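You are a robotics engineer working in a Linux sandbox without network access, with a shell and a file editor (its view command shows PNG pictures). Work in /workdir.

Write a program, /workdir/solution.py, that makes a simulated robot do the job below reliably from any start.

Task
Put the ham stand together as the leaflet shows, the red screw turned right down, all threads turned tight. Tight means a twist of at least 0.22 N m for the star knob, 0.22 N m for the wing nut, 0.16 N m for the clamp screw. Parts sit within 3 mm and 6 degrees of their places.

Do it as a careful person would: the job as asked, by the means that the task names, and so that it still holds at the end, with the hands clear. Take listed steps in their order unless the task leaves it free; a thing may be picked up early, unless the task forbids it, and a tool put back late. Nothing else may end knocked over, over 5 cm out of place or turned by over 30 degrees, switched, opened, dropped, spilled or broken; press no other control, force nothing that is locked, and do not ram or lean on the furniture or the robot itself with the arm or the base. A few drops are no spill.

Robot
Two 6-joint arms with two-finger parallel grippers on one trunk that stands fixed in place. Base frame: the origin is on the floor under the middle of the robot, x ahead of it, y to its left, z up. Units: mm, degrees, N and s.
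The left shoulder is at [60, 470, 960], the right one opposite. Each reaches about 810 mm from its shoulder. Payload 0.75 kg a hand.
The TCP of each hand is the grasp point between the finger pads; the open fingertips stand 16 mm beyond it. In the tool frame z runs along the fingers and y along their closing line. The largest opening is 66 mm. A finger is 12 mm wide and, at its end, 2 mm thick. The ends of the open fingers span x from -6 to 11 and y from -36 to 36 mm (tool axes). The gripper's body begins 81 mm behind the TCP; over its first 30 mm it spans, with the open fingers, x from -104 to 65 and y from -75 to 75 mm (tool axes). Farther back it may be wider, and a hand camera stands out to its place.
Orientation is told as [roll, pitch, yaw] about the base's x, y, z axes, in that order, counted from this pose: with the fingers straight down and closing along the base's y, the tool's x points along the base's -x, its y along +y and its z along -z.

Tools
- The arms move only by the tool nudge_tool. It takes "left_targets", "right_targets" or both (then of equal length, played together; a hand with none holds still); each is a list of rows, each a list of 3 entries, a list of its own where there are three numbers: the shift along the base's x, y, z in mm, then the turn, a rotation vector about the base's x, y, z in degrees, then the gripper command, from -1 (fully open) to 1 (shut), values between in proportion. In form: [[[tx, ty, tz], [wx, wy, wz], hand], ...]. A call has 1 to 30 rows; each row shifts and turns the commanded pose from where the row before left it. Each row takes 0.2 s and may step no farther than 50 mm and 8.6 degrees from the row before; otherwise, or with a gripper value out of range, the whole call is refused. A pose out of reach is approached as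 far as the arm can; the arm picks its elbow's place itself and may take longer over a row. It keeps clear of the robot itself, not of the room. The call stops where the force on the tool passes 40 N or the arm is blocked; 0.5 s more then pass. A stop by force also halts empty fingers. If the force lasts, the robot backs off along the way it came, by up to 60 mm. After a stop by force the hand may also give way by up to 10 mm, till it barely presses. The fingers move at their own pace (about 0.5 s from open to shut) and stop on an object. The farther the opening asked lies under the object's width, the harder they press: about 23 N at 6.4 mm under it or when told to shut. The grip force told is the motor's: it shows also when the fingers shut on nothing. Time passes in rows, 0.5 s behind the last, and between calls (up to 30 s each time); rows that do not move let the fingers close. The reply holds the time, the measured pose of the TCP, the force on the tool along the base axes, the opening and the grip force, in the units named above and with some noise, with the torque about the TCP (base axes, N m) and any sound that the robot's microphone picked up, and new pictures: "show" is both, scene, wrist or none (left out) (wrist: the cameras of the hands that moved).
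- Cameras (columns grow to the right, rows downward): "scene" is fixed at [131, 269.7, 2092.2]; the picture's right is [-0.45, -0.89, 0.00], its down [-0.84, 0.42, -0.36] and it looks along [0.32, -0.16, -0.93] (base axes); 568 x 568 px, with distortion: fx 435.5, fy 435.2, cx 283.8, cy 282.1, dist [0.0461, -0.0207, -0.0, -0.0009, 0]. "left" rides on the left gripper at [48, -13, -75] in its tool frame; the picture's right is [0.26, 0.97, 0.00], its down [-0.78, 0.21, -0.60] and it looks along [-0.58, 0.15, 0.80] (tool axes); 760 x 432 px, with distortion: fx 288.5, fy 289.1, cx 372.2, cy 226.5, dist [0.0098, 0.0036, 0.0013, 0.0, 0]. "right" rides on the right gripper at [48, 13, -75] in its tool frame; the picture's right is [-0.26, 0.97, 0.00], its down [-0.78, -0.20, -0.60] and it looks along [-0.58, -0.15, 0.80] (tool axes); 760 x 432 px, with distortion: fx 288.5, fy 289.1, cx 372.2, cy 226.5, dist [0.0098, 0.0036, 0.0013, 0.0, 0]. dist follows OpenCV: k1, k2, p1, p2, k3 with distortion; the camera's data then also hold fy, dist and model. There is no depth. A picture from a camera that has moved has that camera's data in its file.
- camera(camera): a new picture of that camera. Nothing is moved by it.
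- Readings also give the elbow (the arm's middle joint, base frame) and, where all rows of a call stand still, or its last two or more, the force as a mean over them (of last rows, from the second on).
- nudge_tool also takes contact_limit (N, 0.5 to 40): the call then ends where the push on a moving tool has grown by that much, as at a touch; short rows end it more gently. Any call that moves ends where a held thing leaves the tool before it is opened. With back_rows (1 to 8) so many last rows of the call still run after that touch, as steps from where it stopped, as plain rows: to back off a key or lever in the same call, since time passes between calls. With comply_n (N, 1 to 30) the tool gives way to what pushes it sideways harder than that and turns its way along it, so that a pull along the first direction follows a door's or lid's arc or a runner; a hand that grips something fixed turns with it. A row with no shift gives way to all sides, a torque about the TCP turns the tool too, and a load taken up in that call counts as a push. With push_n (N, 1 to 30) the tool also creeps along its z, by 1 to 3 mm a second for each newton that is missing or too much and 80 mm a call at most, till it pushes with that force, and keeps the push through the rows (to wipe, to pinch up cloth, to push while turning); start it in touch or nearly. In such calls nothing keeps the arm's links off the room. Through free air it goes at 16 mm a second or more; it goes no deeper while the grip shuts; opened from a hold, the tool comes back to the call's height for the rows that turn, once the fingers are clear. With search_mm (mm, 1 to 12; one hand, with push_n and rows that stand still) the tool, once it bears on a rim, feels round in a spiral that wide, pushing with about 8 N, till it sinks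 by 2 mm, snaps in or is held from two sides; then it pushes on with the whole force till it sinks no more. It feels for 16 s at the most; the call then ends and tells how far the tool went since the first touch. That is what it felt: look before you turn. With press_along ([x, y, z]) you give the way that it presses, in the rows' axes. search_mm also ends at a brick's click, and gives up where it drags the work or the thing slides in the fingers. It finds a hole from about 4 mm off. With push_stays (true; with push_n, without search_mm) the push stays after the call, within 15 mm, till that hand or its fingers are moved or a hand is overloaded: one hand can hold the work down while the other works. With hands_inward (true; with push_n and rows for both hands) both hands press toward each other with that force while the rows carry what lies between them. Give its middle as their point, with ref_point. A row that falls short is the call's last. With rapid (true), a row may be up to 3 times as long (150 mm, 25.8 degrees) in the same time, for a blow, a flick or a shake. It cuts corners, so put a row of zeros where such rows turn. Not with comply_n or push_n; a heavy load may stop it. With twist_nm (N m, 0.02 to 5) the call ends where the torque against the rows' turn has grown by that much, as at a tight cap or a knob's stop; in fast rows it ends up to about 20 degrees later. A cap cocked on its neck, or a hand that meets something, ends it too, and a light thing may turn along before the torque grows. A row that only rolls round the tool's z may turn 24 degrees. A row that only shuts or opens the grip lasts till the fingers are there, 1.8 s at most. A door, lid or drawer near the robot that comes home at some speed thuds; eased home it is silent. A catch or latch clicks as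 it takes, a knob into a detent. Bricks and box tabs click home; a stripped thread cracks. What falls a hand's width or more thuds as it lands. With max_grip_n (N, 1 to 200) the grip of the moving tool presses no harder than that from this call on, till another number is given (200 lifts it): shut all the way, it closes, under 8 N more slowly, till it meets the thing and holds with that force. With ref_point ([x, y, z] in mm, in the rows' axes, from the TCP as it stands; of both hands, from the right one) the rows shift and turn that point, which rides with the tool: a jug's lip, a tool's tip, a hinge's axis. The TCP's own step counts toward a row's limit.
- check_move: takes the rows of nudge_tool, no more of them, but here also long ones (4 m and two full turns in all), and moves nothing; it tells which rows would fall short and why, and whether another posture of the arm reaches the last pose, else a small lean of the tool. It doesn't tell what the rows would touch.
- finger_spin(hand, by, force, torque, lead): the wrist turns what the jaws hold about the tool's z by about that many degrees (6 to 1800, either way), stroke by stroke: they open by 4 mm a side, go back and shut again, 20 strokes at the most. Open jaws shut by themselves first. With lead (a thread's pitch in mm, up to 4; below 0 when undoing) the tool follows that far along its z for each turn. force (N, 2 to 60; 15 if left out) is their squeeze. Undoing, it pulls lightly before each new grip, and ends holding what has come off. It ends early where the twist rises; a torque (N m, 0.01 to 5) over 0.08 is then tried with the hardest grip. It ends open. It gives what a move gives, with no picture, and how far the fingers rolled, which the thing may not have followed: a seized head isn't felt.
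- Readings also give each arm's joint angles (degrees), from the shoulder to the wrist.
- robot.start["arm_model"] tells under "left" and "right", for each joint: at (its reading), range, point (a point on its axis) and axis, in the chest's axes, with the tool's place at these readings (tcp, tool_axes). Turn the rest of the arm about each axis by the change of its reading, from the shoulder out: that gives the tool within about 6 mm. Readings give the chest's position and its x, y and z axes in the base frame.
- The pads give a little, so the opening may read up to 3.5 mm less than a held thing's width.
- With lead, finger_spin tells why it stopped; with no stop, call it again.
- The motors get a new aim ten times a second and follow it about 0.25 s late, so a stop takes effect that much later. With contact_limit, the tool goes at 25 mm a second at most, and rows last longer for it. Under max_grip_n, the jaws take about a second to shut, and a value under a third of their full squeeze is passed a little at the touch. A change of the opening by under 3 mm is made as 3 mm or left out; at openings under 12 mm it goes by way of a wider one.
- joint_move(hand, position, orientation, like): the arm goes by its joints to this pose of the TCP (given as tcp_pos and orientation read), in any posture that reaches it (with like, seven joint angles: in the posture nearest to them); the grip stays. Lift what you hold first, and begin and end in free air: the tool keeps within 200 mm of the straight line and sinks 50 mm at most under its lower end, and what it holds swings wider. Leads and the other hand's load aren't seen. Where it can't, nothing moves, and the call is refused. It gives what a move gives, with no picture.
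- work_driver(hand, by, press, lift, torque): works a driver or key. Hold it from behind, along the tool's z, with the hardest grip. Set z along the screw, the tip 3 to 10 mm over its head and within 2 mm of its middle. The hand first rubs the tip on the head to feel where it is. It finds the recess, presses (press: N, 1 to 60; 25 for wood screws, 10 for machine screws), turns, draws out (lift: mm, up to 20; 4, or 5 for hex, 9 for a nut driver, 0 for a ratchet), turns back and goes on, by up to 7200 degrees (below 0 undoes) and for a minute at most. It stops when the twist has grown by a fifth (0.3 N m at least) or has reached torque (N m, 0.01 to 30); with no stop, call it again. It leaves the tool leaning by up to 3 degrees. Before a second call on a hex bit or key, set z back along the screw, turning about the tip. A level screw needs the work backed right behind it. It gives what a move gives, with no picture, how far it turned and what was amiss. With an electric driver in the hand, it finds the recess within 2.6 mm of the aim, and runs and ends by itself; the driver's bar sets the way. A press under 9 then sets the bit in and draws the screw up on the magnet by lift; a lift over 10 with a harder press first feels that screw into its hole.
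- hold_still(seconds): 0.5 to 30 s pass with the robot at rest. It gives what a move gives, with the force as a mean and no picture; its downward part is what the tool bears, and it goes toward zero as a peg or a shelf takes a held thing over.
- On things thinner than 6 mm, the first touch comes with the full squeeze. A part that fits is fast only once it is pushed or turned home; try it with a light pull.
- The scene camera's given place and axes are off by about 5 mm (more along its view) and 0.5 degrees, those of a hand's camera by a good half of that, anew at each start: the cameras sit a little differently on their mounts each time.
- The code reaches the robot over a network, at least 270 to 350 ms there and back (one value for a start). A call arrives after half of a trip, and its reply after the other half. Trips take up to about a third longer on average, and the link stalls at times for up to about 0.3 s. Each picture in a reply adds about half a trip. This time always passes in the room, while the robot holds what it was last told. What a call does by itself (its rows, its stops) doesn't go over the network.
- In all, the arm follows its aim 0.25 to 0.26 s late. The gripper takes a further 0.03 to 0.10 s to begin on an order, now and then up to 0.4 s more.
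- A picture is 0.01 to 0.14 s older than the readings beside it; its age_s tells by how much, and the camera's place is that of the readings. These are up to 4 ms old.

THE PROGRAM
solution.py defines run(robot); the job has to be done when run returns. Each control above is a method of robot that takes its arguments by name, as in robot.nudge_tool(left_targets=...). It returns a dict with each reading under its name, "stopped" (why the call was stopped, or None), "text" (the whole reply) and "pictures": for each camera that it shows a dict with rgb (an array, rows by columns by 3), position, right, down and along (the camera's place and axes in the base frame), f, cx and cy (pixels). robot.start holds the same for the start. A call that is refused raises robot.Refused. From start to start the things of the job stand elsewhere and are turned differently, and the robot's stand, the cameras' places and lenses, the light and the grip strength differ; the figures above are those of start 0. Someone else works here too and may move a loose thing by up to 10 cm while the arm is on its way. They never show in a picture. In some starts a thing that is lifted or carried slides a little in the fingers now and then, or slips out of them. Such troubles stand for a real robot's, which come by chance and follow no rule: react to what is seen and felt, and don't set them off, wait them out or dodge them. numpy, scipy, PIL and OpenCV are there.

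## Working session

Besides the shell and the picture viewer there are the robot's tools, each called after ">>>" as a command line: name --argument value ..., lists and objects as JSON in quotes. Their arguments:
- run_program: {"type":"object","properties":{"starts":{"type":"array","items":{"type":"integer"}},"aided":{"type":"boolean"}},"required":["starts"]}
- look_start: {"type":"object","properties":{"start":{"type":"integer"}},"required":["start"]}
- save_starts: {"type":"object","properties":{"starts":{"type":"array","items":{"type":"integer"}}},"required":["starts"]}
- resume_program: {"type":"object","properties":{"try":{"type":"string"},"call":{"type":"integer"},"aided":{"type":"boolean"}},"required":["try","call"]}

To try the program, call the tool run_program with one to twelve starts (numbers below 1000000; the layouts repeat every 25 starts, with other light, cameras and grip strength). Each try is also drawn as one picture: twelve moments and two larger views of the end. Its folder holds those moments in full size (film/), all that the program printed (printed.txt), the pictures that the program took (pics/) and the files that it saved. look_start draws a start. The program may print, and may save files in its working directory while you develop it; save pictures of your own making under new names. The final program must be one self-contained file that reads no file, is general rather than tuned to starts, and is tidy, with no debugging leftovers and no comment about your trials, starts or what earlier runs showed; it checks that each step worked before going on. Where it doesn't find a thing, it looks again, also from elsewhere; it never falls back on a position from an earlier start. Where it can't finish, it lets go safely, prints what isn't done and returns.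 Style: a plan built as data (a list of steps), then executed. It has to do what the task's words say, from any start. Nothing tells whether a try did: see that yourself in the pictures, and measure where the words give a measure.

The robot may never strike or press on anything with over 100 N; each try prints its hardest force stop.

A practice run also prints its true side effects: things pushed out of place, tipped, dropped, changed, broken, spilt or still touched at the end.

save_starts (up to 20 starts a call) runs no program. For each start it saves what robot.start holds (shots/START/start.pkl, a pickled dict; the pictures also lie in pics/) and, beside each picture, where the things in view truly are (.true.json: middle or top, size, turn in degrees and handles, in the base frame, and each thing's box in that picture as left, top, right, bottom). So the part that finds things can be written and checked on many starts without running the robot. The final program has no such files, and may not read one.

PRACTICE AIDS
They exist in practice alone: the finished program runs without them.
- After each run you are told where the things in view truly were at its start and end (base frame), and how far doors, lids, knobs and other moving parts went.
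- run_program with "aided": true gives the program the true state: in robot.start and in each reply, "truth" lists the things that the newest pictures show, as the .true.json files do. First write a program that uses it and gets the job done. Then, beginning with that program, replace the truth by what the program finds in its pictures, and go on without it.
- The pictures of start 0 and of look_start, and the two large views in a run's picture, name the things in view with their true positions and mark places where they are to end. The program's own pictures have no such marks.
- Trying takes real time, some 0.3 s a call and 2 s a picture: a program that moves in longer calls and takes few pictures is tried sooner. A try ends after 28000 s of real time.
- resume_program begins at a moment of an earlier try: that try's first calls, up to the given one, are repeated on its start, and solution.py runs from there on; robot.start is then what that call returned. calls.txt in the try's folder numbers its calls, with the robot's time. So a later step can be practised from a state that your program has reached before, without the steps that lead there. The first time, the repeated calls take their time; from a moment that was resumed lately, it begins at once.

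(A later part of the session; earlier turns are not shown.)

```bash
cd /workdir && cat src/80_job.py src/90_plan.py src/95_run.py dev_run.py dev_aid.py cfg.py mk.sh
```

```text
# ---------------------------------------------------------------------------------------------
# The skills: taking a part, putting it down, building it in and turning it tight.
# ---------------------------------------------------------------------------------------------
PADS = np.array([(PAD_MIDDLE, side * 12, FINGERTIP - 7) for side in (-1, 1)])
LEVEL = np.diag([1, 1, 0.12])       # weights under which the height hardly counts
NOSES = {'foot': [(-44, 0, 0), (44, 0, 0)], 'yoke': [(-48, 0, 0), (48, 0, 0)], 'bar': [(-48, 0, 0), (48, 0, 0)],
         'dish': [(-40, 0, 0), (40, 0, 0)]}     # the points that go in first; for all others the middle of the underside
SPIRAL = np.array([0.17 * a * np.array([np.cos(a), np.sin(a), 0]) for a in 3.3 * np.sqrt(np.arange(1, 37))])
PITCH = 1.25
TURNING = {'nut': (12.5, 48), 'knob': (21.5, 45), 'screw': (38, 41)}    # the height of the grip and the jaws' opening


class Lost(Trouble):
    """A part is not where it was thought to be."""


@dataclass
class Held:
    part: Part
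    arm: Arm
    pinch: Pinch
    hold: np.ndarray        # the tool in the part's frame

    @property
    def pose(self):
        return self.arm.tool @ inverse(self.hold)

    @property
    def load(self):
        return apply(inverse(self.hold), self.part.shape.skin)

    @property
    def is_square(self):
        """Whether the pads lie flat on what they pinch."""
        lines = twins(self.part.kind)[:, :3, :3] @ unit(np.array(self.pinch.line, float))
        return abs(lines @ self.hold[:3, 1]).max() > np.cos(np.radians(20 if self.part.shape.symmetry == 6 else 10))


def longest_run(free):
    """The last index and the length of the longest stretch of true values in a ring."""
    best, length = (0, 0), 0
    for k, value in enumerate(np.tile(free, 2)):
        length = min(length + 1, len(free)) if value else 0
        best = max(best, (length, -k))
    return -best[1], best[0]


class Job(Bench):
    held = None

    def do(self, step):
        part = self.carry_out(step)
        if step.twist:
            self.tighten(part, step)

    def carry_out(self, step):
        """Brings a part into its seat, by way of other places if its first hold does not serve."""
        views, part = self.study_seat(step), None
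        for _ in range(12):
            try:
                part = part or self.next_part(step)
                planner = Planner(self.arms, self.room(part), step, self.seat(step))
                self.take(part, planner)
                if self.deliver(planner, views):
                    return part
            except Lost:
                self.held = None
                self.parts.remove(part)
                self.search(part.kind, part.centre)
                part = None
        raise Trouble('too many tries')

    def host(self, step):
        return next((part for part in self.parts if part.seated and part.kind == step.host), None)

    def seat(self, step):
        if not step.host:
            return self.board @ step.seat
        home = next(other.seat for other in PLAN if other.kind == step.host)
        return nearest_twin(step.host, self.host(step).pose, home) @ inverse(home) @ step.seat

    def study_seat(self, step):
        """Two close views of the post or hole that a part goes to."""
        views = self.looks_at(apply(self.seat(step), step.depth * EZ), (110, 140, 180), 2)
        self.fit_seat(step, views)
        return views

    def fit_seat(self, step, views):
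        blockers = self.blockers(self.seat(step)[:3, 3])
        self.board = refine(STAND, self.board, views, (2, 2, 0.3, 0.05, 0.05, 0.5), (4, 2, 1.2, 1.2), blockers).pose
        if host := self.host(step):
            host.pose = refine({host.kind: host.shape}, host.pose, views, (1, 1, 0.3, 0.2, 0.2, 1), (2, 1.2, 1.2),
                               self.blockers(host.centre, host)).pose

    def next_part(self, step):
        def loose():
            return [part for part in self.parts if part.kind == step.kind and not part.seated]

        if not loose():
            self.search(step.kind)
        if not loose():
            raise Trouble('the part is nowhere to be seen')
        if len(loose()) == 1:
            return loose()[0]
        return min(loose(), key=lambda part: Planner(self.arms, self.room(part), step, self.seat(step)).pick(part.pose).cost)

    def approach(self, part, planner):
        """Brings an open hand before a part and looks until the pick is sure."""
        views = []
        for _ in range(6):
            pick, planned = planner.pick(part.pose), part.pose
            if pick.cost == np.inf:
                raise Trouble('there is no way to take hold of the part')
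            arm, before = pick.arm, backed(pick.tool, 40)
            views = [view for view in views if view.arm is arm]
            aside = [] if views else self.looks_at(part.centre, (120, 160, 210), 1, arm, [(before @ arm.mount)[:3, 3]])
            if aside and not self.locate(part, aside):
                raise Lost()
            views += aside
            if displacement(part.kind, planned, part.pose) < 7:
                self.go(arm, arm.solve(before), self.room(), opening=pick.opening)
                views.append(arm.look())
                if not self.locate(part, views):
                    raise Lost()
                motion = part.pose @ inverse(planned)
                pick.tool, pick.pose = motion @ pick.tool, motion @ pick.pose
                if displacement(part.kind, planned, part.pose) < 7 and pick_risk(planner.room, arm, pick.tool[None], pick.opening) < np.inf:
                    return pick
        raise Lost()

    def take(self, part, planner):
        pick = self.approach(part, planner)
        arm, pinch = pick.arm, pick.grasp.pinch
        for tool, pace in ((backed(pick.tool, 16), 12), (pick.tool, 6)):
            arm.slide(tool, pace)
            arm.trim(tool, PADS, tool[:3, :3] * (1, 1, 0.35), 0.5)
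        arm.grip(0)
        as_it_lay = inverse(pick.pose) @ arm.tool
        line = unit(np.array(pinch.line, float))
        squaring = about(pinch.point, swing(as_it_lay[:3, 1], line * np.sign(line @ as_it_lay[:3, 1])))
        holds = [shifted(hold, hold[:3, 1] * (hold[:3, 1] @ (pinch.point - hold[:3, 3]))) for hold in (squaring @ as_it_lay, as_it_lay)]
        self.held = Held(part, arm, pinch, holds[0])
        arm.slide(shifted(arm.tool, 30 * EZ), 8)
        self.check_hold(holds[1:])

    def check_hold(self, others=()):
        """Fits the part between the fingers; returns the view."""
        held = self.held
        arm, part = held.arm, held.part
        view, tool, model = arm.look(), arm.tool, {part.kind: part.shape}
        part.pose = held.pose

        def fitted(hold, spread, reaches):
            return refine(model, tool @ inverse(hold), [view], spread, reaches, axes=tool[:3, :3])

        fits = [fitted(hold, (0.7, 0.3, 0.7, 0.7, 1.5, 0.7), (2, 1.2, 0.8)) for hold in (held.hold, *others)]
        fit = fits[0] if fits[0].share > max(other.share for other in fits) - 0.05 else fits[-1]
        if fit.share < GOOD_FIT + 0.15 or displacement(part.kind, fit.pose, part.pose) > 1.5:
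            pivots = [about(held.pinch.point, degrees * held.hold[:3, 1]) for degrees in (0, -12, 12, -30, 30)]
            slid = max((fitted(pivot @ held.hold, (5, 1, 5, 4, 15, 4), (8, 5, 3, 2, 1.2, 0.8)) for pivot in pivots), key=lambda f: f.share)
            fit = slid if slid.share > fit.share + 0.04 else fit
        if arm.opening < min(held.pinch.width - 3, 2) or presence(part.kind, fit.pose, view, ()) < 0.4:
            arm.grip(held.pinch.opening)
            raise Lost()
        part.pose, held.hold = fit.pose, inverse(fit.pose) @ tool
        return view

    def deliver(self, planner, views):
        """Takes the held part to its seat or to a place for a new hold; tells whether it is now seated."""
        held, step, failures = self.held, planner.step, 0
        arm = held.arm
        for _ in range(8):
            drop, planned = planner.drop(arm, held.hold, held.pinch, held.is_square and failures < 3), held.hold
            if drop.cost == np.inf:
                raise Trouble('there is no place to bring the part to')
            hover = shifted(drop.pose, (step.depth * drop.is_seat + HOVER) * EZ) @ held.hold
            self.go(arm, arm.solve(hover), planner.room, held.load)
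            view = self.check_hold()
            if displacement(step.kind, inverse(planned), inverse(held.hold)) > 4:
                continue
            if not drop.is_seat:
                self.put_down(drop)
                return False
            self.fit_seat(step, views + [view])
            drop.pose = self.seat(step) @ inverse(planner.seat) @ drop.pose
            if self.enter(step, drop.pose):
                self.bring_home(step, drop, planner.room)
                return True
            failures += 1
            arm.slide(hover)
        raise Trouble('the part keeps shifting in the fingers')

    def let_go(self):
        arm = self.held.arm
        arm.relax()
        self.held.part.pose = self.held.pose
        arm.grip(self.held.pinch.opening)
        self.held = None
        arm.anchor()
        arm.slide(backed(arm.tool, 35), 8)

    def put_down(self, drop):
        held = self.held
        tool = shifted(drop.pose, drop.fall * EZ) @ held.hold
        held.arm.slide(shifted(tool, 5 * EZ), 8)
        held.arm.slide(shifted(tool, -2 * EZ * (drop.fall == 0)), 3, free=False)
        self.let_go()
        held.part.pose = drop.pose

    def enter(self, step, seat):
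        """Feels the held part onto its post or into its hole; tells whether it went in."""
        held, arm = self.held, self.held.arm
        noses = apply(inverse(held.hold), NOSES.get(step.kind, [(0, 0, 0)]))
        entry = shifted(seat, step.depth * EZ)
        over, needed = shifted(entry, 3.5 * EZ) @ held.hold, min(3.5, 0.6 * (step.lead_in or step.depth))

        def sunk():
            return entry[2, 3] - apply(arm.tool, noses)[:, 2].max()

        arm.slide(over, 6)
        arm.trim(over, noses, LEVEL, 0.3)
        pressed = arm.solve(shifted(arm.tool, -(7 - sunk()) * EZ))
        arm.follow(np.linspace(arm.joints, pressed, 7)[1:], free=False)
        touch, goals = arm.joints, apply(entry @ held.hold, noses)
        for offsets in np.split(np.vstack([np.zeros((4, 3)), SPIRAL]), 10):
            if sunk() > needed:
                return True
            arm.follow([pressed + arm.wrist_fix(touch, noses, goals + offset, LEVEL) - touch for offset in offsets], free=False)
        return sunk() > needed

    def bring_home(self, step, drop, room):
        """Lowers the part that has just gone in, and lets go of it."""
        held, arm = self.held, self.held.arm
        if step.twist:
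            self.start_thread(room)
        else:
            down = held.pose[2, 3] - drop.pose[2, 3] - (drop.fall or -3)
            arm.slide(shifted(arm.tool, -down * EZ), 7, free=False)
        self.let_go()
        if not step.twist:
            held.part.pose = drop.pose
        held.part.seated = True
        self.locate(held.part, [arm.look()])

    def start_thread(self, room):
        """Gives a threaded part its first turn, in the hold that it came in."""
        held, arm = self.held, self.held.arm
        tools = np.array([about(held.pose[:3, 3], -degrees * EZ) @ arm.tool for degrees in range(0, 121, 6)])
        free = np.cumprod(room.risk(arm, tools, held.pinch.opening) + room.risk(arm, backed(tools, 35), held.pinch.opening) < 16)
        if free.sum() > 1:
            arm.follow(arm.solve(shifted(tools[free > 0], -2.5 * EZ)), free=False)

    def turning_hold(self, part, step):
        """The arm, the hold about the thread's axis and the range of bearings that give the longest strokes."""
        room, (height, opening), options = self.room(part), TURNING[part.kind], []
        bearings, ends = np.arange(0, 360, 5), (self.seat(step)[2, 3], part.pose[2, 3])
        for arm, tilt in itertools.product(self.arms, range(-60, 61, 6)):
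            hold = pose(height * EZ, aim(0, tilt)) @ pose((-PAD_MIDDLE, 0, 8.5 - FINGERTIP))
            stages = [np.array([pose((*part.pose[:2, 3], z), turn(b * EZ)) @ hold for b in bearings]) for z in ends]
            risk = room.risk_along(arm, stages + [backed(stages[1], 25)], opening)
            roll = arm.solve(stages[0])[:, 3:]
            risk[abs(roll - np.roll(roll, 1, 0)).max(1) > 15] = np.inf
            for limit in (3, 5, 8):
                last, length = longest_run(risk < limit)
                span, spare = 5 * min(length - 1, 36), 5 * max(length - 37, 0) / 2
                options.append((min(span, 100 + span / 5) - 5 * limit - abs(tilt) / 6, arm, hold, 5 * last - spare, span))
        _, arm, hold, start, span = max(options, key=lambda option: option[0])
        if span < 30:
            raise Trouble('there is no room to turn it')
        return arm, hold, start, span

    def tighten(self, part, step):
        """Turns a threaded part down, stroke by stroke, until its twist stops the hand."""
        arm, hold, first, span = self.turning_hold(part, step)
        opening, seat = TURNING[part.kind][1], self.seat(step)
        height, yaw, stops = part.pose[2, 3] - seat[2, 3], heading(part.pose[:3, 0]), 0

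        def arc(start, stop, sink=0.0):
            count = int(abs(stop - start) / 7.5) + 2
            return arm.solve(np.array([pose(seat[:3, 3] + (height - drop) * EZ, turn(bearing * EZ)) @ hold for bearing, drop in
                                       zip(np.linspace(start, stop, count), np.linspace(0, sink, count))]))

        def best_start():
            starts = first - np.arange(0, span)
            across = abs(wrap(starts - yaw, 180))
            fitting = starts[(across < 22) | (across > 86)] if part.kind == 'nut' else starts
            return fitting[0] if len(fitting) else first

        start = best_start()
        self.go(arm, arm.solve(backed(arm.place(arc(start, start)[0]), 25)), self.room(), opening=opening)
        arm.slide(arm.place(arc(start, start)[0]), 8)
        for stroke in range(int(height / PITCH * 360 / span * 2) + 20):
            if part.kind == 'nut' or stroke % 6 == 0 or stops:
                part.pose = pose(seat[:3, 3] + height * EZ, turn(yaw * EZ))
                self.watch_thread(part, arm.look())
                height, yaw = part.pose[2, 3] - seat[2, 3], heading(part.pose[:3, 0])
                if abs(best_start() - start) > 4:
                    arm.follow(arc(start, start := best_start())[1:])
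            if stops >= 2:
                break
            arm.trim(arm.place(arc(start, start)[0]), PADS, LEVEL, 1.0)
            sink, arm.width = min(max(height, 0), PITCH * (start - first + span) / 360), 0
            stopped = not arm.follow(arc(start, first - span, sink)[1:], free=False, wait=True, twist_nm=step.twist + 0.1)
            end = start + wrap(heading((arm.tool @ inverse(hold))[:3, 0]) - start + 90) - 90
            yaw, height = yaw + end - start, max(height - PITCH * (start - end) / 360, 0)
            stops = stops + 1 if stopped and height < 1.5 else 0
            arm.width = opening
            arm.follow(arc(end, start := best_start())[1:], wait=True)
        arm.slide(backed(arm.tool, 25), 8)
        if stops < 2:
            raise Trouble('it does not get tight')

    def watch_thread(self, part, view):
        """Fits how far a threaded part has turned and sunk."""
        model, blockers, period = {part.kind: part.shape}, self.blockers(part.centre, part), 360 / part.shape.symmetry
        fits = [refine(model, part.pose @ spun(EZ, yaw), [view], (0.3, 0.3, 2, 0.3, 0.3, 15), (4, 2, 1.2, 0.8), blockers)
                for yaw in np.arange(0, period, 30)]
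        fit = max(fits, key=lambda fit: fit.share + 0.03 * (fit is fits[0]))
        if fit.share > GOOD_FIT - 0.15:
            part.pose = fit.pose


# ---------------------------------------------------------------------------------------------
# The job, in the leaflet's order.
# ---------------------------------------------------------------------------------------------
@dataclass
class Step:
    name: str
    kind: str
    seat: np.ndarray        # the part's pose on the board when it is home
    entry: float            # the height at which its underside meets the post or hole
    free_fall: float = 0    # from how high over its seat it may be left to slide home
    lead_in: float = 0      # for a thread: how far it goes on before it has to be turned
    twist: float = 0        # for a thread: the twist that makes it tight, N m
    host: str = None        # the part that has its hole, if that is not in the board

    @property
    def depth(self):
        return self.entry - self.seat[2, 3]


def pair(name, kind, x, y, z, entry, **more):
    return [Step(f'{side} {name}', kind, pose((sign * x, y, z)), entry, **more) for side, sign in (('far', 1), ('near', -1))]


PLAN = [
    Step('cradle foot on the studs', 'foot', pose((0, STUD_Y, DECK)), STUD_TOP),
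    *pair('wing nut', 'nut', STUD_X, STUD_Y, DECK + 8, STUD_TOP, lead_in=3, twist=0.22),
    Step('cradle in its foot', 'cradle', pose((0, STUD_Y, DECK + 8)), DECK + 28, free_fall=10, host='foot'),
    Step('drip dish in the recess', 'dish', pose((0, RECESS_Y, DECK - 5), turn(90 * EZ)), DECK),
    *pair('steady pin', 'pin', PIN_X, PIN_Y, DECK - 17, DECK),
    *pair('foot ring', 'ring', ROD_X, ROD_Y, DECK, ROD_TOP, free_fall=65),
    *pair('column', 'column', ROD_X, ROD_Y, DECK + 10, ROD_TOP, free_fall=50),
    Step('yoke on the columns', 'yoke', pose((0, ROD_Y, DECK + 90)), ROD_TOP, free_fall=35),
    *pair('spacer sleeve', 'sleeve', ROD_X, ROD_Y, DECK + 118, ROD_TOP, free_fall=25),
    Step('clamp bar', 'bar', pose((0, ROD_Y, DECK + 148)), ROD_TOP, free_fall=10),
    *pair('star knob', 'knob', ROD_X, ROD_Y, DECK + 160, ROD_TOP, lead_in=6, twist=0.22),
    Step('red clamp screw', 'screw', pose((0, ROD_Y, DECK + 135.5)), DECK + 160, lead_in=4, twist=0.16, host='bar'),
]


def run(robot):
    job, left = Job(robot), list(PLAN)
    try:
        job.survey()
        while left:
            part = job.carry_out(left[0])
            if left[0].twist:
                job.tighten(part, left[0])
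            left.pop(0)
        job.park()
    except Trouble as trouble:
        print('Stopped:', trouble)
        print('Not done:', ', '.join(step.name for step in left))

import glob,traceback,sys,copy,resource
cv2.setNumThreads(1)
START=int(os.getcwd().split('start')[-1].split('_')[0]); SPY=JOB=None; SHOTS=[]; TRUTH={}; CUR=[None]
WB=np.r_[np.array(json.load(open('/workdir/boards.json'))[str(START%25)])+[2,-5],900]
LOG=open('log.txt','w')
def log(*a):
    for f in [LOG]+[sys.stdout]*(a[0] in('FAILED','   !')): print('[%d %.0f]'%(SPY.n,SPY.clock),*[('%.2f'%x if isinstance(x,float) else x) for x in a],flush=True,file=f)
def pv(T): return '(%.1f %.1f %.1f|%.0f %.0f %.0f)'%(*T[:3,3],*turn_vector(T))
def terr(p):
    C=[t for t in SPY.truth if KIND.get(t['name'])==p.kind]
    if not C: return ''
    t=min(C,key=lambda t:norm(t['centre']-WB-p.centre)); return 'truth%+.1f%+.1f%+.1f tilt %d/%.0f'%(*(t['centre']-WB-p.centre),t['tilt'],angle(p.pose[:3,2],EZ))
class Spy:
    def __init__(s,robot): s._r=robot; s.start=robot.start; s.Refused=robot.Refused; s.log=[]; s.n=0; s.clock=robot.start.get('clock',0); s.truth=[]
    def __getattr__(s,name):
        def f(**k):
            r=getattr(s._r,name)(**k); s.n+=1; s.clock=r.get('clock',s.clock)
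            if name=='camera': s.truth=r.get('truth',[])
            odd={a:r[a] for a in r if 'reach' in a or 'sound' in a or 'hear' in a}
            if r.get('stopped') and 'twist_nm' not in k or odd: log('   !',r.get('stopped'),odd,sys._getframe(3).f_code.co_name,sys._getframe(4).f_code.co_name)
            s.log.append((s.n,name,k,{a:b for a,b in r.items() if a not in('pictures','truth')})); return r
        return f
def spy(cls,name):
    def deco(g):
        f=getattr(cls,name); setattr(cls,name,lambda s,*a,**k:g(f,s,*a,**k))
    return deco
@spy(Arm,'look')
def _(f,a):
    v=f(a); fr=sys._getframe(2); tag='<'.join(x.name for x in traceback.extract_stack()[::-1] if x.name not in('_','<lambda>'))[:70]; v.no=len(SHOTS)
    cv2.imwrite('v%03d.jpg'%v.no,v.rgb[...,::-1],[cv2.IMWRITE_JPEG_QUALITY,96]); h=JOB.held
    SHOTS.append(dict(no=v.no,n=SPY.n,tag=tag,step=CUR[0],side=a.side,joints=v.joints,opening=v.opening,pose=v.pose,mount=a.mount,pic=dict(f=v.focus[0],fy=v.focus[1],cx=v.centre[0],cy=v.centre[1],dist=v.dist),truth=SPY.truth,
        parts=[(p.kind,p.pose,p.seated,id(p)) for p in JOB.parts],held=h and (id(h.part),h.hold,dict(h.pinch.__dict__)),board=JOB.board,scenery=JOB.scenery,fits=[]))
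    return v
@spy(Bench,'spot')
def _(f,s,kinds,views):
    for v in views: SHOTS[v.no].update(pose=v.pose,mount=v.arm.mount)
    n=len(s.parts); f(s,kinds,views); SPY.truth=[t for v in views for t in SHOTS[v.no]['truth']]
    bad=[(p.kind,p.centre.round(),terr(p)) for p in s.parts[n:] if min([norm(t['centre']-WB-p.centre) for t in SPY.truth if KIND.get(t['name'])==p.kind]+[99])>4 or len(kinds)==1]
    log('spot',len(views),'views; odd',bad if SPY.truth else [(p.kind,p.centre.round()) for p in s.parts[n:] if len(kinds)==1],'missing',[k for k in KIT if s.missing(k)])
LASTFIT=[None]
_judge=judge
def judge(*a,**k): r=_judge(*a,**k); LASTFIT[0]=r[0]; return r
@spy(Bench,'locate')
def _(f,s,p,views):
    old=p.pose; r=f(s,p,views); SHOTS[views[-1].no]['fits'].append((p.kind,p.pose,r)); log('  locate v%d'%views[-1].no,r,'moved %.1f'%displacement(p.kind,old,p.pose),'%.2f/%.2f'%(LASTFIT[0].share,LASTFIT[0].overlap),terr(p)); return r
@spy(Job,'approach')
def _(f,s,p,*a):
    k=f(s,p,*a); log('  pick',k.arm.side,'at',p.centre.round(),'cost %.1f'%k.cost,'pinch',[i for i,x in enumerate(PINCHES[p.kind]) if x is k.grasp.pinch][0],'tilt %.0f'%angle(k.tool[:3,2],-EZ),'hold',pv(k.grasp.hold)); return k
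@spy(Job,'check_hold')
def _(f,s,*a):
    h=s.held; old=h.hold; n=len(SHOTS)
    try: return f(s,*a)
    finally:
        SHOTS[n]['fits'].append((h.part.kind,h.part.pose,'held')); d=inverse(h.hold)@old; fit=refine({h.part.kind:h.part.shape},h.part.pose,[LASTVIEW[0]],[.01]*6,(.8,))
        log('  hold v%d'%n,'open %.1f/%.1f'%(h.arm.opening,h.pinch.width),'shift(tool)',(apply(inverse(h.hold),h.part.shape.middle)-apply(inverse(old),h.part.shape.middle)).round(1),turn_vector(d).round(0),'share %.2f'%fit.share,terr(h.part))
LASTVIEW=[None]
@spy(Arm,'look')
def _(f,a): LASTVIEW[0]=f(a); return LASTVIEW[0]
@spy(Job,'fit_seat')
def _(f,s,*a): f(s,*a); log('  board',s.board[:3,3].round(1),'yaw %.2f'%turn_vector(s.board)[2],*([pv(s.host(a[0]).pose)] if s.host(a[0]) else []))
@spy(Job,'put_down')
def _(f,s,d): log('  put down',pv(d.pose),'fall',d.fall); f(s,d)
@spy(Job,'enter')
def _(f,s,step,seat,*a):
    n=SPY.n; r=f(s,step,seat,*a); log('  enter',r,'calls',SPY.n-n,'tilt %.0f'%angle(s.held.arm.tool[:3,2],-EZ),'off',pv(inverse(shifted(seat,step.depth*EZ))@s.held.pose),'F',s.held.arm.force); return r
@spy(Job,'let_go')
def _(f,s,*a): log('  let go at',pv(s.held.pose),'F',s.held.arm.force); return f(s,*a)
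@spy(Job,'turning_hold')
def _(f,s,*a): r=f(s,*a); log('  turning',r[0].side,'tilt %.0f'%angle(r[1][:3,2],-EZ),r[2:]); return r
@spy(Job,'watch_thread')
def _(f,s,p,v): old=p.pose; f(s,p,v); SHOTS[v.no]['fits'].append((p.kind,p.pose,'thread')); log('  thread v%d'%v.no,'z %.1f->%.1f'%(old[2,3],p.pose[2,3]),'yaw %.0f->%.0f'%(heading(old[:3,0]),heading(p.pose[:3,0])),terr(p))
def save():
    pickle.dump(dict(shots=SHOTS,log=SPY.log,WB=WB),open('rec.pkl','wb'))
def checkpoint(left):
    JOB.arms[0].send([],wait=True); st=dict(JOB.__dict__); st['arms']=[{k:v for k,v in a.__dict__.items() if k!='robot'} for a in JOB.arms]; st['busy']=JOB.busy and JOB.busy.side; st['parts']=[dict(p.__dict__) for p in JOB.parts]; st.pop('held',0); st.pop('robot',0)
    pickle.dump((st,left,SPY.n),open('ck_%.1f.pkl'%SPY.clock,'wb')); save(); log('CHECKPOINT next',left[:1],'cpu %.0f mem %d'%(time.process_time(),resource.getrusage(0).ru_maxrss/1000))
def run(robot):
    global SPY,JOB
    SPY=Spy(robot); JOB=job=Job(SPY); left=list(STEPS(START))
    try:
        if SPY.clock>0:
            ck=min(glob.glob('/workdir/runs/*_start%d*/ck_*.pkl'%START),key=lambda f:(round(abs(float(f.split('ck_')[1][:-4])-SPY.clock),1),-os.path.getmtime(f))); st,old,SPY.n=pickle.load(open(ck,'rb')); log('resume',ck)
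            for a,d in zip(job.arms,st.pop('arms')): a.__dict__.update(d)
            job.__dict__.update(st); job.busy=next((a for a in job.arms if a.side==st['busy']),None); job.parts=[Part(**d) for d in st['parts']]; left=[k for k in left if old and k>=old[0]]
        else: job.survey(); checkpoint(left)
        while left:
            CUR[0]=k=left.pop(0); step=PLAN[int(k)]; log('STEP',k,step.name)
            try: job.do(step)
            except Exception as e:
                log('FAILED',repr(e),'' if isinstance(e,Trouble) else traceback.format_exc(),[x.name for x in traceback.extract_tb(e.__traceback__) if x.name not in('_','<lambda>')])
                if job.held: job.let_go()
                if not GO_ON: break
            checkpoint(left)
        job.park()
    finally: save()

def truth_poses(t,W):
    sh=PARTS[KIND[t['name']]]; c=np.array(t['centre'])-W; sz=np.array(t['size']); H=t['foot_top_z'][1]-t['foot_top_z'][0]
    if t['tilt']==0: Rs=[turn([0,0,t['yaw']])]
    else:
        a=np.radians(np.arange(0,360,1.)); tl=np.radians(t['tilt']); up=np.c_[np.sin(tl)*np.cos(a),np.sin(tl)*np.sin(a),np.cos(tl)+0*a]
        ok=abs(abs(up)@sz-H); Rs=[Rotation.from_euler('xyz',[np.arctan2(u[1],u[2]),-np.arcsin(u[0]),np.radians(t['yaw'])]).as_matrix() for u in up[ok<max(1.5,ok.min()+.3)]]
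    return [pose(c-R@sh.middle,R) for R in Rs]
def true_pose(kind,like):
    C=[t for t in SPY.truth if KIND.get(t['name'])==kind]; m=PARTS[kind].middle
    if not C: return None
    t=min(C,key=lambda t:norm(t['centre']-WB-apply(like,m))); T=min((nearest_twin(kind,T,like) for T in truth_poses(t,WB)),key=lambda T:norm(turn_vector(inverse(T)@like)))
    return T
def aided_hold(s,others=()):
    held=s.held; arm,part=held.arm,held.part; view=arm.look(); part.pose=held.pose; T=true_pose(part.kind,part.pose); m=part.shape.middle
    if arm.opening<min(held.pinch.width-3,2) or (T is not None and norm(apply(T,m)-part.centre)>25): arm.grip(held.pinch.opening); raise Lost()
    if T is not None:
        d=apply(T,m)-part.centre; r=turn_vector(T@inverse(part.pose)); A=arm.tool[:3,:3]; log('    truth-prior (tool)',(d@A).round(1),(r@A).round(0))
        part.pose=shifted(about(part.centre,r*(.8 if norm(r)>3 else 0))@part.pose,d*(.8 if norm(d)>2 else .3)); held.hold=inverse(part.pose)@arm.tool
    SHOTS[view.no]['fits'].append((part.kind,part.pose,'held')); log('  hold v%d'%view.no,'open %.1f/%.1f'%(arm.opening,held.pinch.width)); return view
Job.check_hold=aided_hold
@spy(Arm,'travel')
def _(f,a,stops,**k):
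    if not JOB.held: return f(a,stops,**k)
    for stop in stops:
        if norm(stop-a.joints)>25: f(a,[(stop+a.joints)/2],**k); a.look()
        r=f(a,[stop],**k)
        if stop is not stops[-1]: a.look()
    return r
@spy(Bench,'locate')
def _(f,s,p,views):
    old=p.pose; r=f(s,p,views); T=true_pose(p.kind,p.pose)
    if T is not None and (not r or displacement(p.kind,T,p.pose)>4) and norm(T[:3,3]-old[:3,3])<(300 if p.seated else 40): log('    AID locate off by %.1f'%displacement(p.kind,T,p.pose),pv(T)); p.pose=T; r=True
    return r
@spy(Job,'watch_thread')
def _(f,s,p,v):
    f(s,p,v); T=true_pose(p.kind,p.pose)
    if T is not None and displacement(p.kind,T,p.pose)>2: log('    AID thread',pv(T)); p.pose=T
@spy(Job,'let_go')
def _(f,s): s.held.arm.look(); f(s)
@spy(Arm,'follow')
def _(f,a,path,free=True,**k):
    q=a.joints; r=f(a,path,free,**k)
    if 'twist_nm' in k: log('    stroke',r,'turned %.0f'%turn_vector(a.tool@inverse(a.place(q)))[2],'open %.1f'%a.opening,'F',a.force,'T',a.torque)
    return r
GO_ON=True
def STEPS(s): return range(7) if s%2==0 else range(7,18)
cd /workdir && python build.py 'src/*.py' dev_log.py dev_run.py "$@" cfg.py >/dev/null && python -c "import ast;ast.parse(open('solution.py').read())" && echo built
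```

```bash
cd /workdir && cat train.py label.py export.py
```

```text
# usage: train.py OUT STEPS LR [INIT] ; data/*.jpg (RGB order) + *.png labels
import os,sys; os.environ['OPENBLAS_NUM_THREADS']='1'
import numpy as np,cv2,glob,pickle,time
from scipy.linalg.blas import sgemm
cv2.setNumThreads(1); F=np.float32
E=lambda k,d:type(d)(os.environ.get(k,d))
CH=eval(E('CH','(24,56,96,112,112)')); MIX=np.array([[.55,4,-2.5],[.55,-4,-2.5],[.55,0,5]],F)
EQ=E('EQ',4)
def expand(W,kind):
    """W: (k,k,in,out/EQ) -> matrix (k*k*in, out); kinds: first (plain input), mid, head (plain output)"""
    if kind=='bias': return np.tile(W,EQ)
    if kind=='hb': return W
    if kind=='head': return np.tile(W[0,0],(EQ,1))
    f=np.concatenate([np.rot90(W if kind=='first' else np.roll(W,r*W.shape[2]//EQ,2),r) for r in range(EQ)],3)
    if kind=='first': f=f.reshape(3,2,3,2,4,-1).transpose(0,2,1,3,4,5)
    return f.reshape(-1,f.shape[-1])
def spec():
    S=[('first',6,4,CH[0],1)]
    blk=lambda c:[('mid',3,c,c,1),('mid',1,c,c,.3)]
    for a,b in zip(CH,CH[1:]): S+=[('mid',1,a,b,.7)]+blk(b)
    S+=blk(CH[-1])
    for l in range(len(CH)-2,-1,-1): S+=[('mid',1,CH[l+1],CH[l],.4)]+blk(CH[l])+([('head',1,CH[l],17,.1)] if l<3 else [])
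    return S
SPEC=spec()
def init(rng):
    P=[]
    for kind,k,i,o,g in SPEC:
        sh=(k,k,i//EQ,o) if kind=='head' else (k,k,i,o//EQ); P+=[rng.normal(0,g*(2/i/k/k)**.5,sh).astype(F),np.zeros(sh[3],F)]
    P[-1][0]=3; P[-1][16]=-3
    return P
IDX=None
def full(P):
    global IDX
    if IDX is None:
        ar=lambda p:np.arange(p.size).reshape(p.shape); IDX=[(expand(ar(P[2*j]),s[0]),expand(ar(P[2*j+1]),'hb' if s[0]=='head' else 'bias')) for j,s in enumerate(SPEC)]
    return [np.vstack([P[2*j].ravel()[a],P[2*j+1][b]]) for j,(a,b) in enumerate(IDX)]
def gather(G,P):
    out=[]
    for j,(a,b) in enumerate(IDX): out+=[np.bincount(a.ravel(),G[j][:-1].ravel()).reshape(P[2*j].shape).astype(F),np.bincount(b,G[j][-1]).astype(F)]
    return out
def up(x): return cv2.resize(x,None,fx=2,fy=2,interpolation=cv2.INTER_LINEAR)
K4=np.array([.25,.75,.75,.25],F)
def upT(g): return np.ascontiguousarray(cv2.sepFilter2D(g,-1,K4,K4,anchor=(1,1),borderType=cv2.BORDER_REPLICATE)[::2,::2])
def s2d(x): h,w,c=x.shape; return x.reshape(h//2,2,w//2,2*c).transpose(0,2,1,3).reshape(h//2,w//2,4*c)
def d2s(x): h,w,c=x.shape; return x.reshape(h,w,2,c//2).transpose(0,2,1,3).reshape(2*h,2*w,c//4)
def padded(x):
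    h,w,c=x.shape; p=np.zeros((h+3,w+2,c),F); p[1:h+1,1:w+1]=x; return p.reshape(-1,c)
def corr(p,Ws,h,w,bias):
    n=h*(w+2); y=np.empty((n,Ws[0].shape[1]),F); y[:]=bias
    for a in range(0,n,1500):
        b=min(n,a+1500)
        for k in range(9): o=k//3*(w+2)+k%3; sgemm(1.,Ws[k].T,p[a+o:b+o].T,1.,y[a:b].T,overwrite_c=1)
    return y.reshape(h,w+2,-1)[:,:w]
def conv(x,W):
    h,w,c=x.shape; p=padded(x); Ws=W[:-1].reshape(9,c,-1); y=np.maximum(corr(p,Ws,h,w,W[-1]),0)
    def back(g,G,need=True):
        g=g*(y>0); q=padded(g); n=h*(w+2); gq=q[w+3:w+3+n]; Gs=G[:-1].reshape(9,c,-1)
        for a in range(0,n,1000):
            b=min(n,a+1000)
            for k in range(9): o=k//3*(w+2)+k%3; Gs[k]+=p[a+o:b+o].T@gq[a:b]
        G[-1]+=np.ones(n,F)@gq
        if need: return corr(q,np.ascontiguousarray(Ws[::-1].transpose(0,2,1)),h,w,0)
    return y,back
def lin(x,W,relu=False):
    h,w,c=x.shape; f=x.reshape(-1,c); y=f@W[:-1]+W[-1]
    if relu: np.maximum(y,0,out=y)
    def back(g,G):
        g=g.reshape(h*w,-1)
        if relu: g=g*(y>0)
        G[:-1]+=f.T@g; G[-1]+=np.ones(len(g),F)@g; return (g@W[:-1].T).reshape(h,w,c)
    return y.reshape(h,w,-1),back
def nconv(x,W):
    c=x.shape[2]; r=1/np.sqrt(np.einsum('ijk,ijk->ij',x,x)[...,None]/F(c)+F(.1)); u=x*r; y,b=conv(u,W)
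    def back(g,G): g=b(g,G); return (g-u*(np.einsum('ijk,ijk->ij',g,u)[...,None]/F(c)))*r
    return y,back
NORM=E('NORM',1)
def net(x,P):
    B=[]; it=iter(P); M=[]
    def do(f,x,*a): y,b=f(x,next(it),*a); B.append(b); return y
    block=lambda x:x+do(lin,do(nconv if NORM else conv,x))
    x=do(conv,s2d(x)); S=[]
    for _ in CH[1:]:
        S.append(x); m=np.maximum(np.maximum(x[::2,::2],x[1::2,::2]),np.maximum(x[::2,1::2],x[1::2,1::2])); M.append((x,m)); x=block(do(lin,m))
    x=block(x); y=None
    for l in range(len(S)-1,-1,-1):
        x=block(S[l]+up(do(lin,x)))
        if l<3: y=do(lin,x)+(0 if y is None else up(y))
    def back(gy,G):
        Z=list(zip(B,G))
        def un(g,*a): b,Gi=Z.pop(); return b(g,Gi,*a)
        K=[]; g=0
        for l in range(len(S)):
            if l<3: g=g+un(gy); gy=upT(gy)
            g=g+un(un(g)); K.append(g); g=un(upT(g))
        g=g+un(un(g))
        for _ in S:
            g=un(g+un(un(g))); x,m=M.pop(); k=K.pop(); h,w,c=m.shape
            g=k+((x.reshape(h,2,w,2,c)==m[:,None,:,None])*g[:,None,:,None]).reshape(x.shape)
        un(g,False)
    return y,back
def prep(rgb,mask):
    x=cv2.log((rgb.astype(F)+12)/100)@MIX if E('LOG',1) else rgb.astype(F)/64-1.5
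    return np.dstack([x*(mask==0)[...,None],mask.astype(F)])
class Data:
    def __init__(s,files,rng):
        s.rng=rng; s.I=[np.fromfile(f,np.uint8) for f in files]; s.L=[np.fromfile(f[:-3]+'png',np.uint8) for f in files]; s.spots=[[] for _ in range(17)]; s.sprites=[[] for _ in range(13)]
        for i,f in enumerate(files):
            L=cv2.imdecode(s.L[i],0); C=np.where(L<64,L&15,99); im=None; boost=1 if '_start' in f and f.split('/')[-1][:3]<='012' else 2
            for k in range(17):
                y,x=np.nonzero(C[::2,::2]==k if k<16 else (L[::2,::2]&(16+64+128))==16)
                if len(y)<6: continue
                for j in rng.integers(len(y),size=boost*int(np.clip(len(y)**.5/6,1,8))): s.spots[k].append((i,2*x[j],2*y[j]))
                if 0<k<13 and len(y)>150:
                    n,cc,st,_=cv2.connectedComponentsWithStats((C==k).astype(np.uint8))
                    for c in range(1,n):
                        x0,y0,w,h,ar=st[c]
                        if ar<600 or x0<4 or y0<4 or x0+w>756 or y0+h>428: continue
                        win=np.s_[y0-3:y0+h+3,x0-3:x0+w+3]; m=(cc[win]==c).astype(np.uint8); ring=cv2.dilate(m,np.ones((3,3)))>m
                        if np.mean((C[win][ring]!=0)&(C[win][ring]<13)|(C[win][ring]==99))>.12: continue
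                        if im is None: im=cv2.imdecode(s.I[i],1)
                        s.sprites[k].append((im[win].copy(),L[win]*m))
        if E('VERB',0): print('spots',[len(a) for a in s.spots],'sprites',[len(a) for a in s.sprites],flush=True)
        p=np.ones(17); p[0]=5; p[9]=3; p[6]=1.6; p[3]=1.4; p[14]=2; p[15]=.5; p[16]=1.5; s.p=p/p.sum()
    def sample(s,N=E('N',160),plain=False):
        r=s.rng; k=r.choice(17,p=s.p); i,x,y=s.spots[k][r.integers(len(s.spots[k]))]; im=cv2.imdecode(s.I[i],1); L=cv2.imdecode(s.L[i],0)
        def aff(x,y,sc,to,an):
            M=cv2.getRotationMatrix2D((float(x),float(y)),an,sc); M[:,2]+=to-np.array([x,y])
            if r.random()<.5: M[0]*=-1; M[0,2]+=2*to[0]
            return M
        sc=np.exp(r.normal(.05,.2)) if r.random()<.85 else r.uniform(1.3,2.5); M=aff(x,y,sc,r.uniform(N/5,N*.8,2),r.uniform(0,360) if r.random()<.6 else r.normal(0,10))
        im=cv2.warpAffine(im,M,(N,N),flags=cv2.INTER_CUBIC,borderMode=cv2.BORDER_REPLICATE).astype(F); L=cv2.warpAffine(L,M,(N,N),flags=cv2.INTER_NEAREST,borderValue=128)
        g0=im[L<128].mean()/110 if (L<128).any() else 1
        for _ in range(0 if plain else r.choice([0,0,0,0,1,1,2])):
            k=r.integers(1,13); a,b=s.sprites[k][r.integers(len(s.sprites[k]))]; sc=np.exp(r.uniform(-.3,.6)); sc=min(sc,200/max(b.shape)); M=aff(b.shape[1]/2,b.shape[0]/2,sc,r.uniform(20,N-20,2),r.uniform(0,360))
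            a=cv2.warpAffine(a,M,(N,N),flags=cv2.INTER_CUBIC,borderMode=cv2.BORDER_REPLICATE).astype(F)*F(g0**.5*r.uniform(.75,1.2)); al=cv2.warpAffine((b>0).astype(F),M,(N,N))
            if sc>1.2: al=np.clip((cv2.GaussianBlur(al,(0,0),.45*sc)-.5)*sc*1.2+.5,0,1)
            b=k+16*(cv2.warpAffine(((b&16)>0).astype(F),M,(N,N))>.5); m=(al>.5)&(L<128); L[m]=b[m]; im+=(a-im)*cv2.GaussianBlur(al,(0,0),.6)[...,None]
        if r.random()<.12 and not plain:
            for _ in range(r.integers(1,3)): c=r.uniform(30,N-30,2); an=r.uniform(0,7); cv2.fillConvexPoly(L,np.array([c]+[c+400*np.array([np.cos(an+d),np.sin(an+d)]) for d in(0,r.uniform(.4,1.2))]).astype(np.int32),128)
        gain=cv2.resize(np.exp(r.normal(0,.08,(3,3))).astype(F),(N,N),interpolation=cv2.INTER_CUBIC)[...,None]*np.exp(r.normal(0,.02,3)+r.normal(0,.15)).astype(F)
        im=cv2.pow(np.maximum(im,0)/128,float(np.exp(r.normal(0,.1))))*128*gain
        if r.random()<.3: im=cv2.GaussianBlur(im,(0,0),r.uniform(.4,1.1))
        if r.random()<.5: im+=r.standard_normal((N,N,1),F)*F(r.uniform(0,5))
        return np.clip(im,0,255),L
def lossgrad(y,L):
    h,w,_=y.shape; Q=s2d(L[...,None]).reshape(-1,4); y=y.reshape(-1,17); n=len(y); ok=(Q<64).all(1); C=Q&15; T=np.zeros((n,17),F); ar=np.arange(n)
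    for j in range(4): T[ar,C[:,j]]+=.25
    T[:,16]=((Q&16)>0).mean(1); small=((C>0)&(C!=13)&(C!=15)).any(1); lab=(L&31)[::2,::2]*((L&15)!=15)[::2,::2]
    edge=cv2.morphologyEx(lab,cv2.MORPH_GRADIENT,np.ones((3,3),np.uint8)).ravel()>0
    wt=(ok*(1+1.5*small+2.5*edge)).astype(F)/n; z=np.ascontiguousarray(y[:,:16].T); z-=z.max(0); e=np.exp(z); S=e.sum(0); g=np.empty((n,17),F); g[:,:16]=(e/S).T
    g[:,16]=p=1/(1+np.exp(-np.clip(y[:,16],-30,30))); l=wt@(np.log(S)-np.einsum('ij,ji->i',T[:,:16],z)); l2=-wt@np.log(np.maximum(1-abs(p-T[:,16]),1e-6))
    g-=T; g*=wt[:,None]; g[:,16]*=1.5; return np.array([l,l2]),g.reshape(h,w,17)
def ortho(M):
    X=M.T if M.shape[0]>M.shape[1] else M; X=X/(np.linalg.norm(X)+1e-9)
    for _ in range(5): A=X@X.T; X=3.4445*X+(-4.775*A+2.0315*A@A)@X
    return X.T if M.shape[0]>M.shape[1] else X
def quant(W,step):
    s=max(np.sqrt((W**2).mean())*step*(1 if W.size>3000 else .5 if W.size>1000 else .2 if W.ndim>1 else .1),abs(W).max()/127,1e-6); return (np.round(W/s)*s).astype(F),s
if __name__=='__main__':
    import multiprocessing as mp
    out,steps,lr0=sys.argv[1],int(sys.argv[2]),float(sys.argv[3]); rng=np.random.default_rng(int(time.time())); P=pickle.load(open(sys.argv[4],'rb')) if len(sys.argv)>4 else init(rng)
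    files=sorted(glob.glob('/workdir/data/*.jpg')); hold=E('HOLD','start27,start40').split(','); D=Data([f for f in files if not any(h in f for h in hold)],rng); QS=E('Q',0.); EV=E('EV',500); NB=E('NB',12)
    DV=Data([f for f in files if any(h in f for h in hold)] or files[::20],np.random.default_rng(0)); VAL=[DV.sample(256,True) for _ in range(150)]; VAL=[(a.astype(np.uint8),b) for a,b in VAL]; del DV
    def grads(Pq,n):
        U=full(Pq); G=[0*u for u in U]; L=0
        for _ in range(n): im,lab=D.sample(); y,back=net(prep(im,lab>=128),U); l,g=lossgrad(y,lab); back(g,G); L+=l/NB
        return gather(G,Pq),L
    def worker(c):
        D.rng=np.random.default_rng(os.getpid())
        while True: c.send(grads(c.recv(),NB//2))
    two=E('TWO',0)
    if two: c1,c2=mp.Pipe(); mp.Process(target=worker,args=(c2,),daemon=True).start()
    EMA=[p.copy() for p in P]; M=[0*p for p in P]; V=[0*p for p in P]; acc=np.zeros(2); t0=time.time(); gn=1; print('params',sum(p.size for p in P),flush=True)
    for t in range(1,steps+1):
        Pq=[quant(p,QS)[0] for p in P] if QS else P
        if two: c1.send(Pq); G,l=grads(Pq,NB//2); G2,l2=c1.recv(); G=[a+b for a,b in zip(G,G2)]; l=l+l2
        else: G,l=grads(Pq,NB)
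        acc+=l; lr=lr0*min(1,t/100)*min(1,E('DECAY',1.4)*(1-t/steps)+.01); n=sum((g**2).sum() for g in G)**.5; gn=.98*gn+.02*min(n,3*gn) if t>1 else n; c=min(1,2*gn/n)
        for i,(p,g,m,v) in enumerate(zip(P,G,M,V)):
            g*=c; m*=.92; m+=.08*g; v*=.99; v+=.01*g*g; u=m/(np.sqrt(v/(1-.99**t))+1e-9)
            if p.ndim>1:
                if SPEC[i//2][0]!='head': z=(.92*m+.08*g).reshape(-1,p.shape[3]); u=(ortho(z)*(.25*max(z.shape)**.5)).reshape(p.shape)
                p*=1-lr*E('WD',.05)
            p-=F(lr)*u
        for e,p in zip(EMA,P): e+=(p-e)*F(max(.003,1/t))
        if t%EV==0: pickle.dump(EMA,open(out+'.ema','wb')); U=full(Pq if QS else EMA); print(t,(acc/EV).round(4),np.mean([lossgrad(net(prep(a,b>=128),U)[0],b)[0] for a,b in VAL],0).round(4),int(time.time()-t0),flush=True); acc[:]=0; pickle.dump(P,open(out,'wb'))
    pickle.dump(P,open(out,'wb'))
from dev import *
KINDS=['']+list(PARTS)+['board','post','leaflet']
FENCE=Shape(FITTINGS[-4:]); BLOCK=[(Shape([p]),np.eye(4)) for p in WORKPLACE+FITTINGS[:-4]]; VAGUE=[(Shape([p]),np.eye(4)) for p in CLUTTER[3:]]
def cast(v,R,sh,T):
    """depth image of a shape, in its bounding window"""
    d=np.full(R.shape[:2],np.inf,'f'); back=inverse(T); eye=apply(back,v.pose[:3,3])
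    for piece,pl in zip(sh.pieces,sh.planes):
        loc=v.local(apply(T,piece))
        if loc[:,2].max()<5: continue
        x0,y0,x1,y1=0,0,*v.size
        if loc[:,2].min()>5: u=v.pixels(loc); m=3+np.ptp(u,axis=0).max()*.02; x0,y0=np.clip(u.min(0)-m,0,v.size).astype(int); x1,y1=np.clip(u.max(0)+m,0,v.size).astype(int)
        if x1<=x0 or y1<=y0: continue
        r=(R[y0:y1,x0:x1].reshape(-1,3)@back[:3,:3].T.astype('f')).T; en=np.zeros(r.shape[1],'f'); lv=np.full(r.shape[1],np.inf,'f')
        for p in pl.astype('f'):
            s=p[:3]@r; h=np.float32(p[:3]@eye+p[3])
            with np.errstate(all='ignore'): t=-h/s
            if h>0: en=np.maximum(en,np.where(s<0,t,np.inf))
            else: lv=np.minimum(lv,np.where(s>0,t,np.inf))
        np.minimum(d[y0:y1,x0:x1],np.where(en<lv,en,np.inf).reshape(y1-y0,x1-x0),out=d[y0:y1,x0:x1])
    return d
def render(v,things,unsure=(),lost=None):
    """label image: class | 16*hole ; 64 = ignore ; 128 = finger.  things: (kind, shape, pose)"""
    gy,gx=np.mgrid[:v.size[1],:v.size[0]]; R=v.rays(np.c_[gx.ravel(),gy.ravel()]).reshape(gx.shape+(3,)).astype('f')
    depth=np.full(gx.shape,np.inf,'f'); L=np.zeros(gx.shape,np.uint8); eye=v.pose[:3,3]
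    for sh,T in BLOCK: depth=np.minimum(depth,cast(v,R,sh,T)+1.5)
    for k,sh,T in list(things)+[('board',BOARD,np.eye(4)),('board',FENCE,np.eye(4)),('post',POSTS,np.eye(4))]:
        d=cast(v,R,sh,T); m=d<depth
        if not m.any(): continue
        depth[m]=d[m]; L[m]=KINDS.index(k); back=inverse(T); e=apply(back,eye)
        if sh.mouths:
            ii=np.nonzero(m); X=e+(R[ii]@back[:3,:3].T)*d[ii][:,None]
            for rim,f in sh.mouths:
                if (e-rim.mean(0))@f<=0: continue
                c=np.nonzero((abs(X[:,2]-rim[0,2])<.05)&(X[:,:2]>rim.min(0)[:2]).all(1)&(X[:,:2]<rim.max(0)[:2]).all(1))[0]
                if len(rim)>4: c=c[norm(X[c,:2]-rim.mean(0)[:2],axis=1)<np.ptp(rim[:,0])/2]
                L[ii[0][c],ii[1][c]]|=16
    for sh,T in VAGUE: L[(cast(v,R,sh,T)<depth-12)&(L>0)&(L!=15)]|=64
    for sh,T in unsure: L[(cast(v,R,sh,T)<depth+1)&(L!=15)]|=64
    if lost is not None:
        G=eye+R*((15-eye[2])/np.minimum(R[...,2:],-1e-6)); L[(L==0)&(G[...,:2]>lost[0]).all(-1)&(G[...,:2]<lost[1]).all(-1)]|=64
    L[v.covered>0]=128
    return L
COL=np.array([(0,0,0),(0,255,255),(255,128,0),(128,255,128),(255,255,0),(0,128,255),(255,0,255),(255,0,0),(0,255,0),(255,255,255),(128,0,255),(0,128,128),(255,128,128),(128,96,0),(128,200,255),(90,90,60)],np.uint8)
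def show(rgb,L):
    c=COL[L&15].copy(); c[(L&16)>0]//=3; c[(L&64)>0]=(70,0,0); c[L==128]=(0,0,90); return cv2.addWeighted(rgb,.5,c,.6,0)
def save(name,v,L):
    os.makedirs('/workdir/data',exist_ok=True); cv2.imwrite(f'/workdir/data/{name}.jpg',v.rgb,[cv2.IMWRITE_JPEG_QUALITY,96]); cv2.imwrite(f'/workdir/data/{name}.png',L)
if __name__=='__main__':
    ims=[]
    for run in RUNS[int(sys.argv[1])::2]:
        D,arms,V=loadal(run); P=pickle.load(open(f'runs/{run}/parts1.pkl','rb')); TL=pickle.load(open(f'runs/{run}/leaf2.pkl','rb'))
        n={k:sum(p['kind']==k for p in P) for k in PARTS}; moved={'36':'knob','38':'yoke'}.get(run[-2:])
        th=[(p['kind'],PARTS[p['kind']],p['pose']) for p in P]+[('leaflet',LEAFLET,TL)]
        un=[(Shape([LEAFLET_STAND]),TL)]+[(Shape([box(*zip(sh.low-3,sh.high+3))]),T) for k,sh,T in th if k==moved]
        for i,v in enumerate(V):
            if not v.arm: continue
            L=render(v,th,un,((-150,-660),(280,-50)) if n['screw']<1 or n['nut']<2 else None); save(f'{run}_{i:03d}',v,L)
            if i%9==5 and len(ims)<12: ims.append(show(v.rgb,L))
    if sys.argv[1]=='0': sheet(ims,3,.66)
import sys,pickle,lzma,base64,textwrap,numpy as np
from train import quant
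P=pickle.load(open(sys.argv[1],'rb')); step=float(sys.argv[2]); b=b''
for W in P:
    Q,s=quant(W,step); b+=np.float32([*(1,1,1,*W.shape)[-4:],s]).tobytes()+np.round(Q/s).astype(np.int8).tobytes()
z=lzma.compress(b,filters=[dict(id=lzma.FILTER_LZMA2,preset=9|lzma.PRESET_EXTREME,lc=0,lp=0,pb=0)]); t=base64.b85encode(z).decode()
open('/workdir/src/99_weights.py','w').write('\n\n# The U-net\'s weights: 8-bit matrices, packed with LZMA and written in base 85.\nWEIGHTS = """\n'+'\n'.join(t[i:i+120] for i in range(0,len(t),120))+'\n"""\n'); print(len(b),len(t))
```

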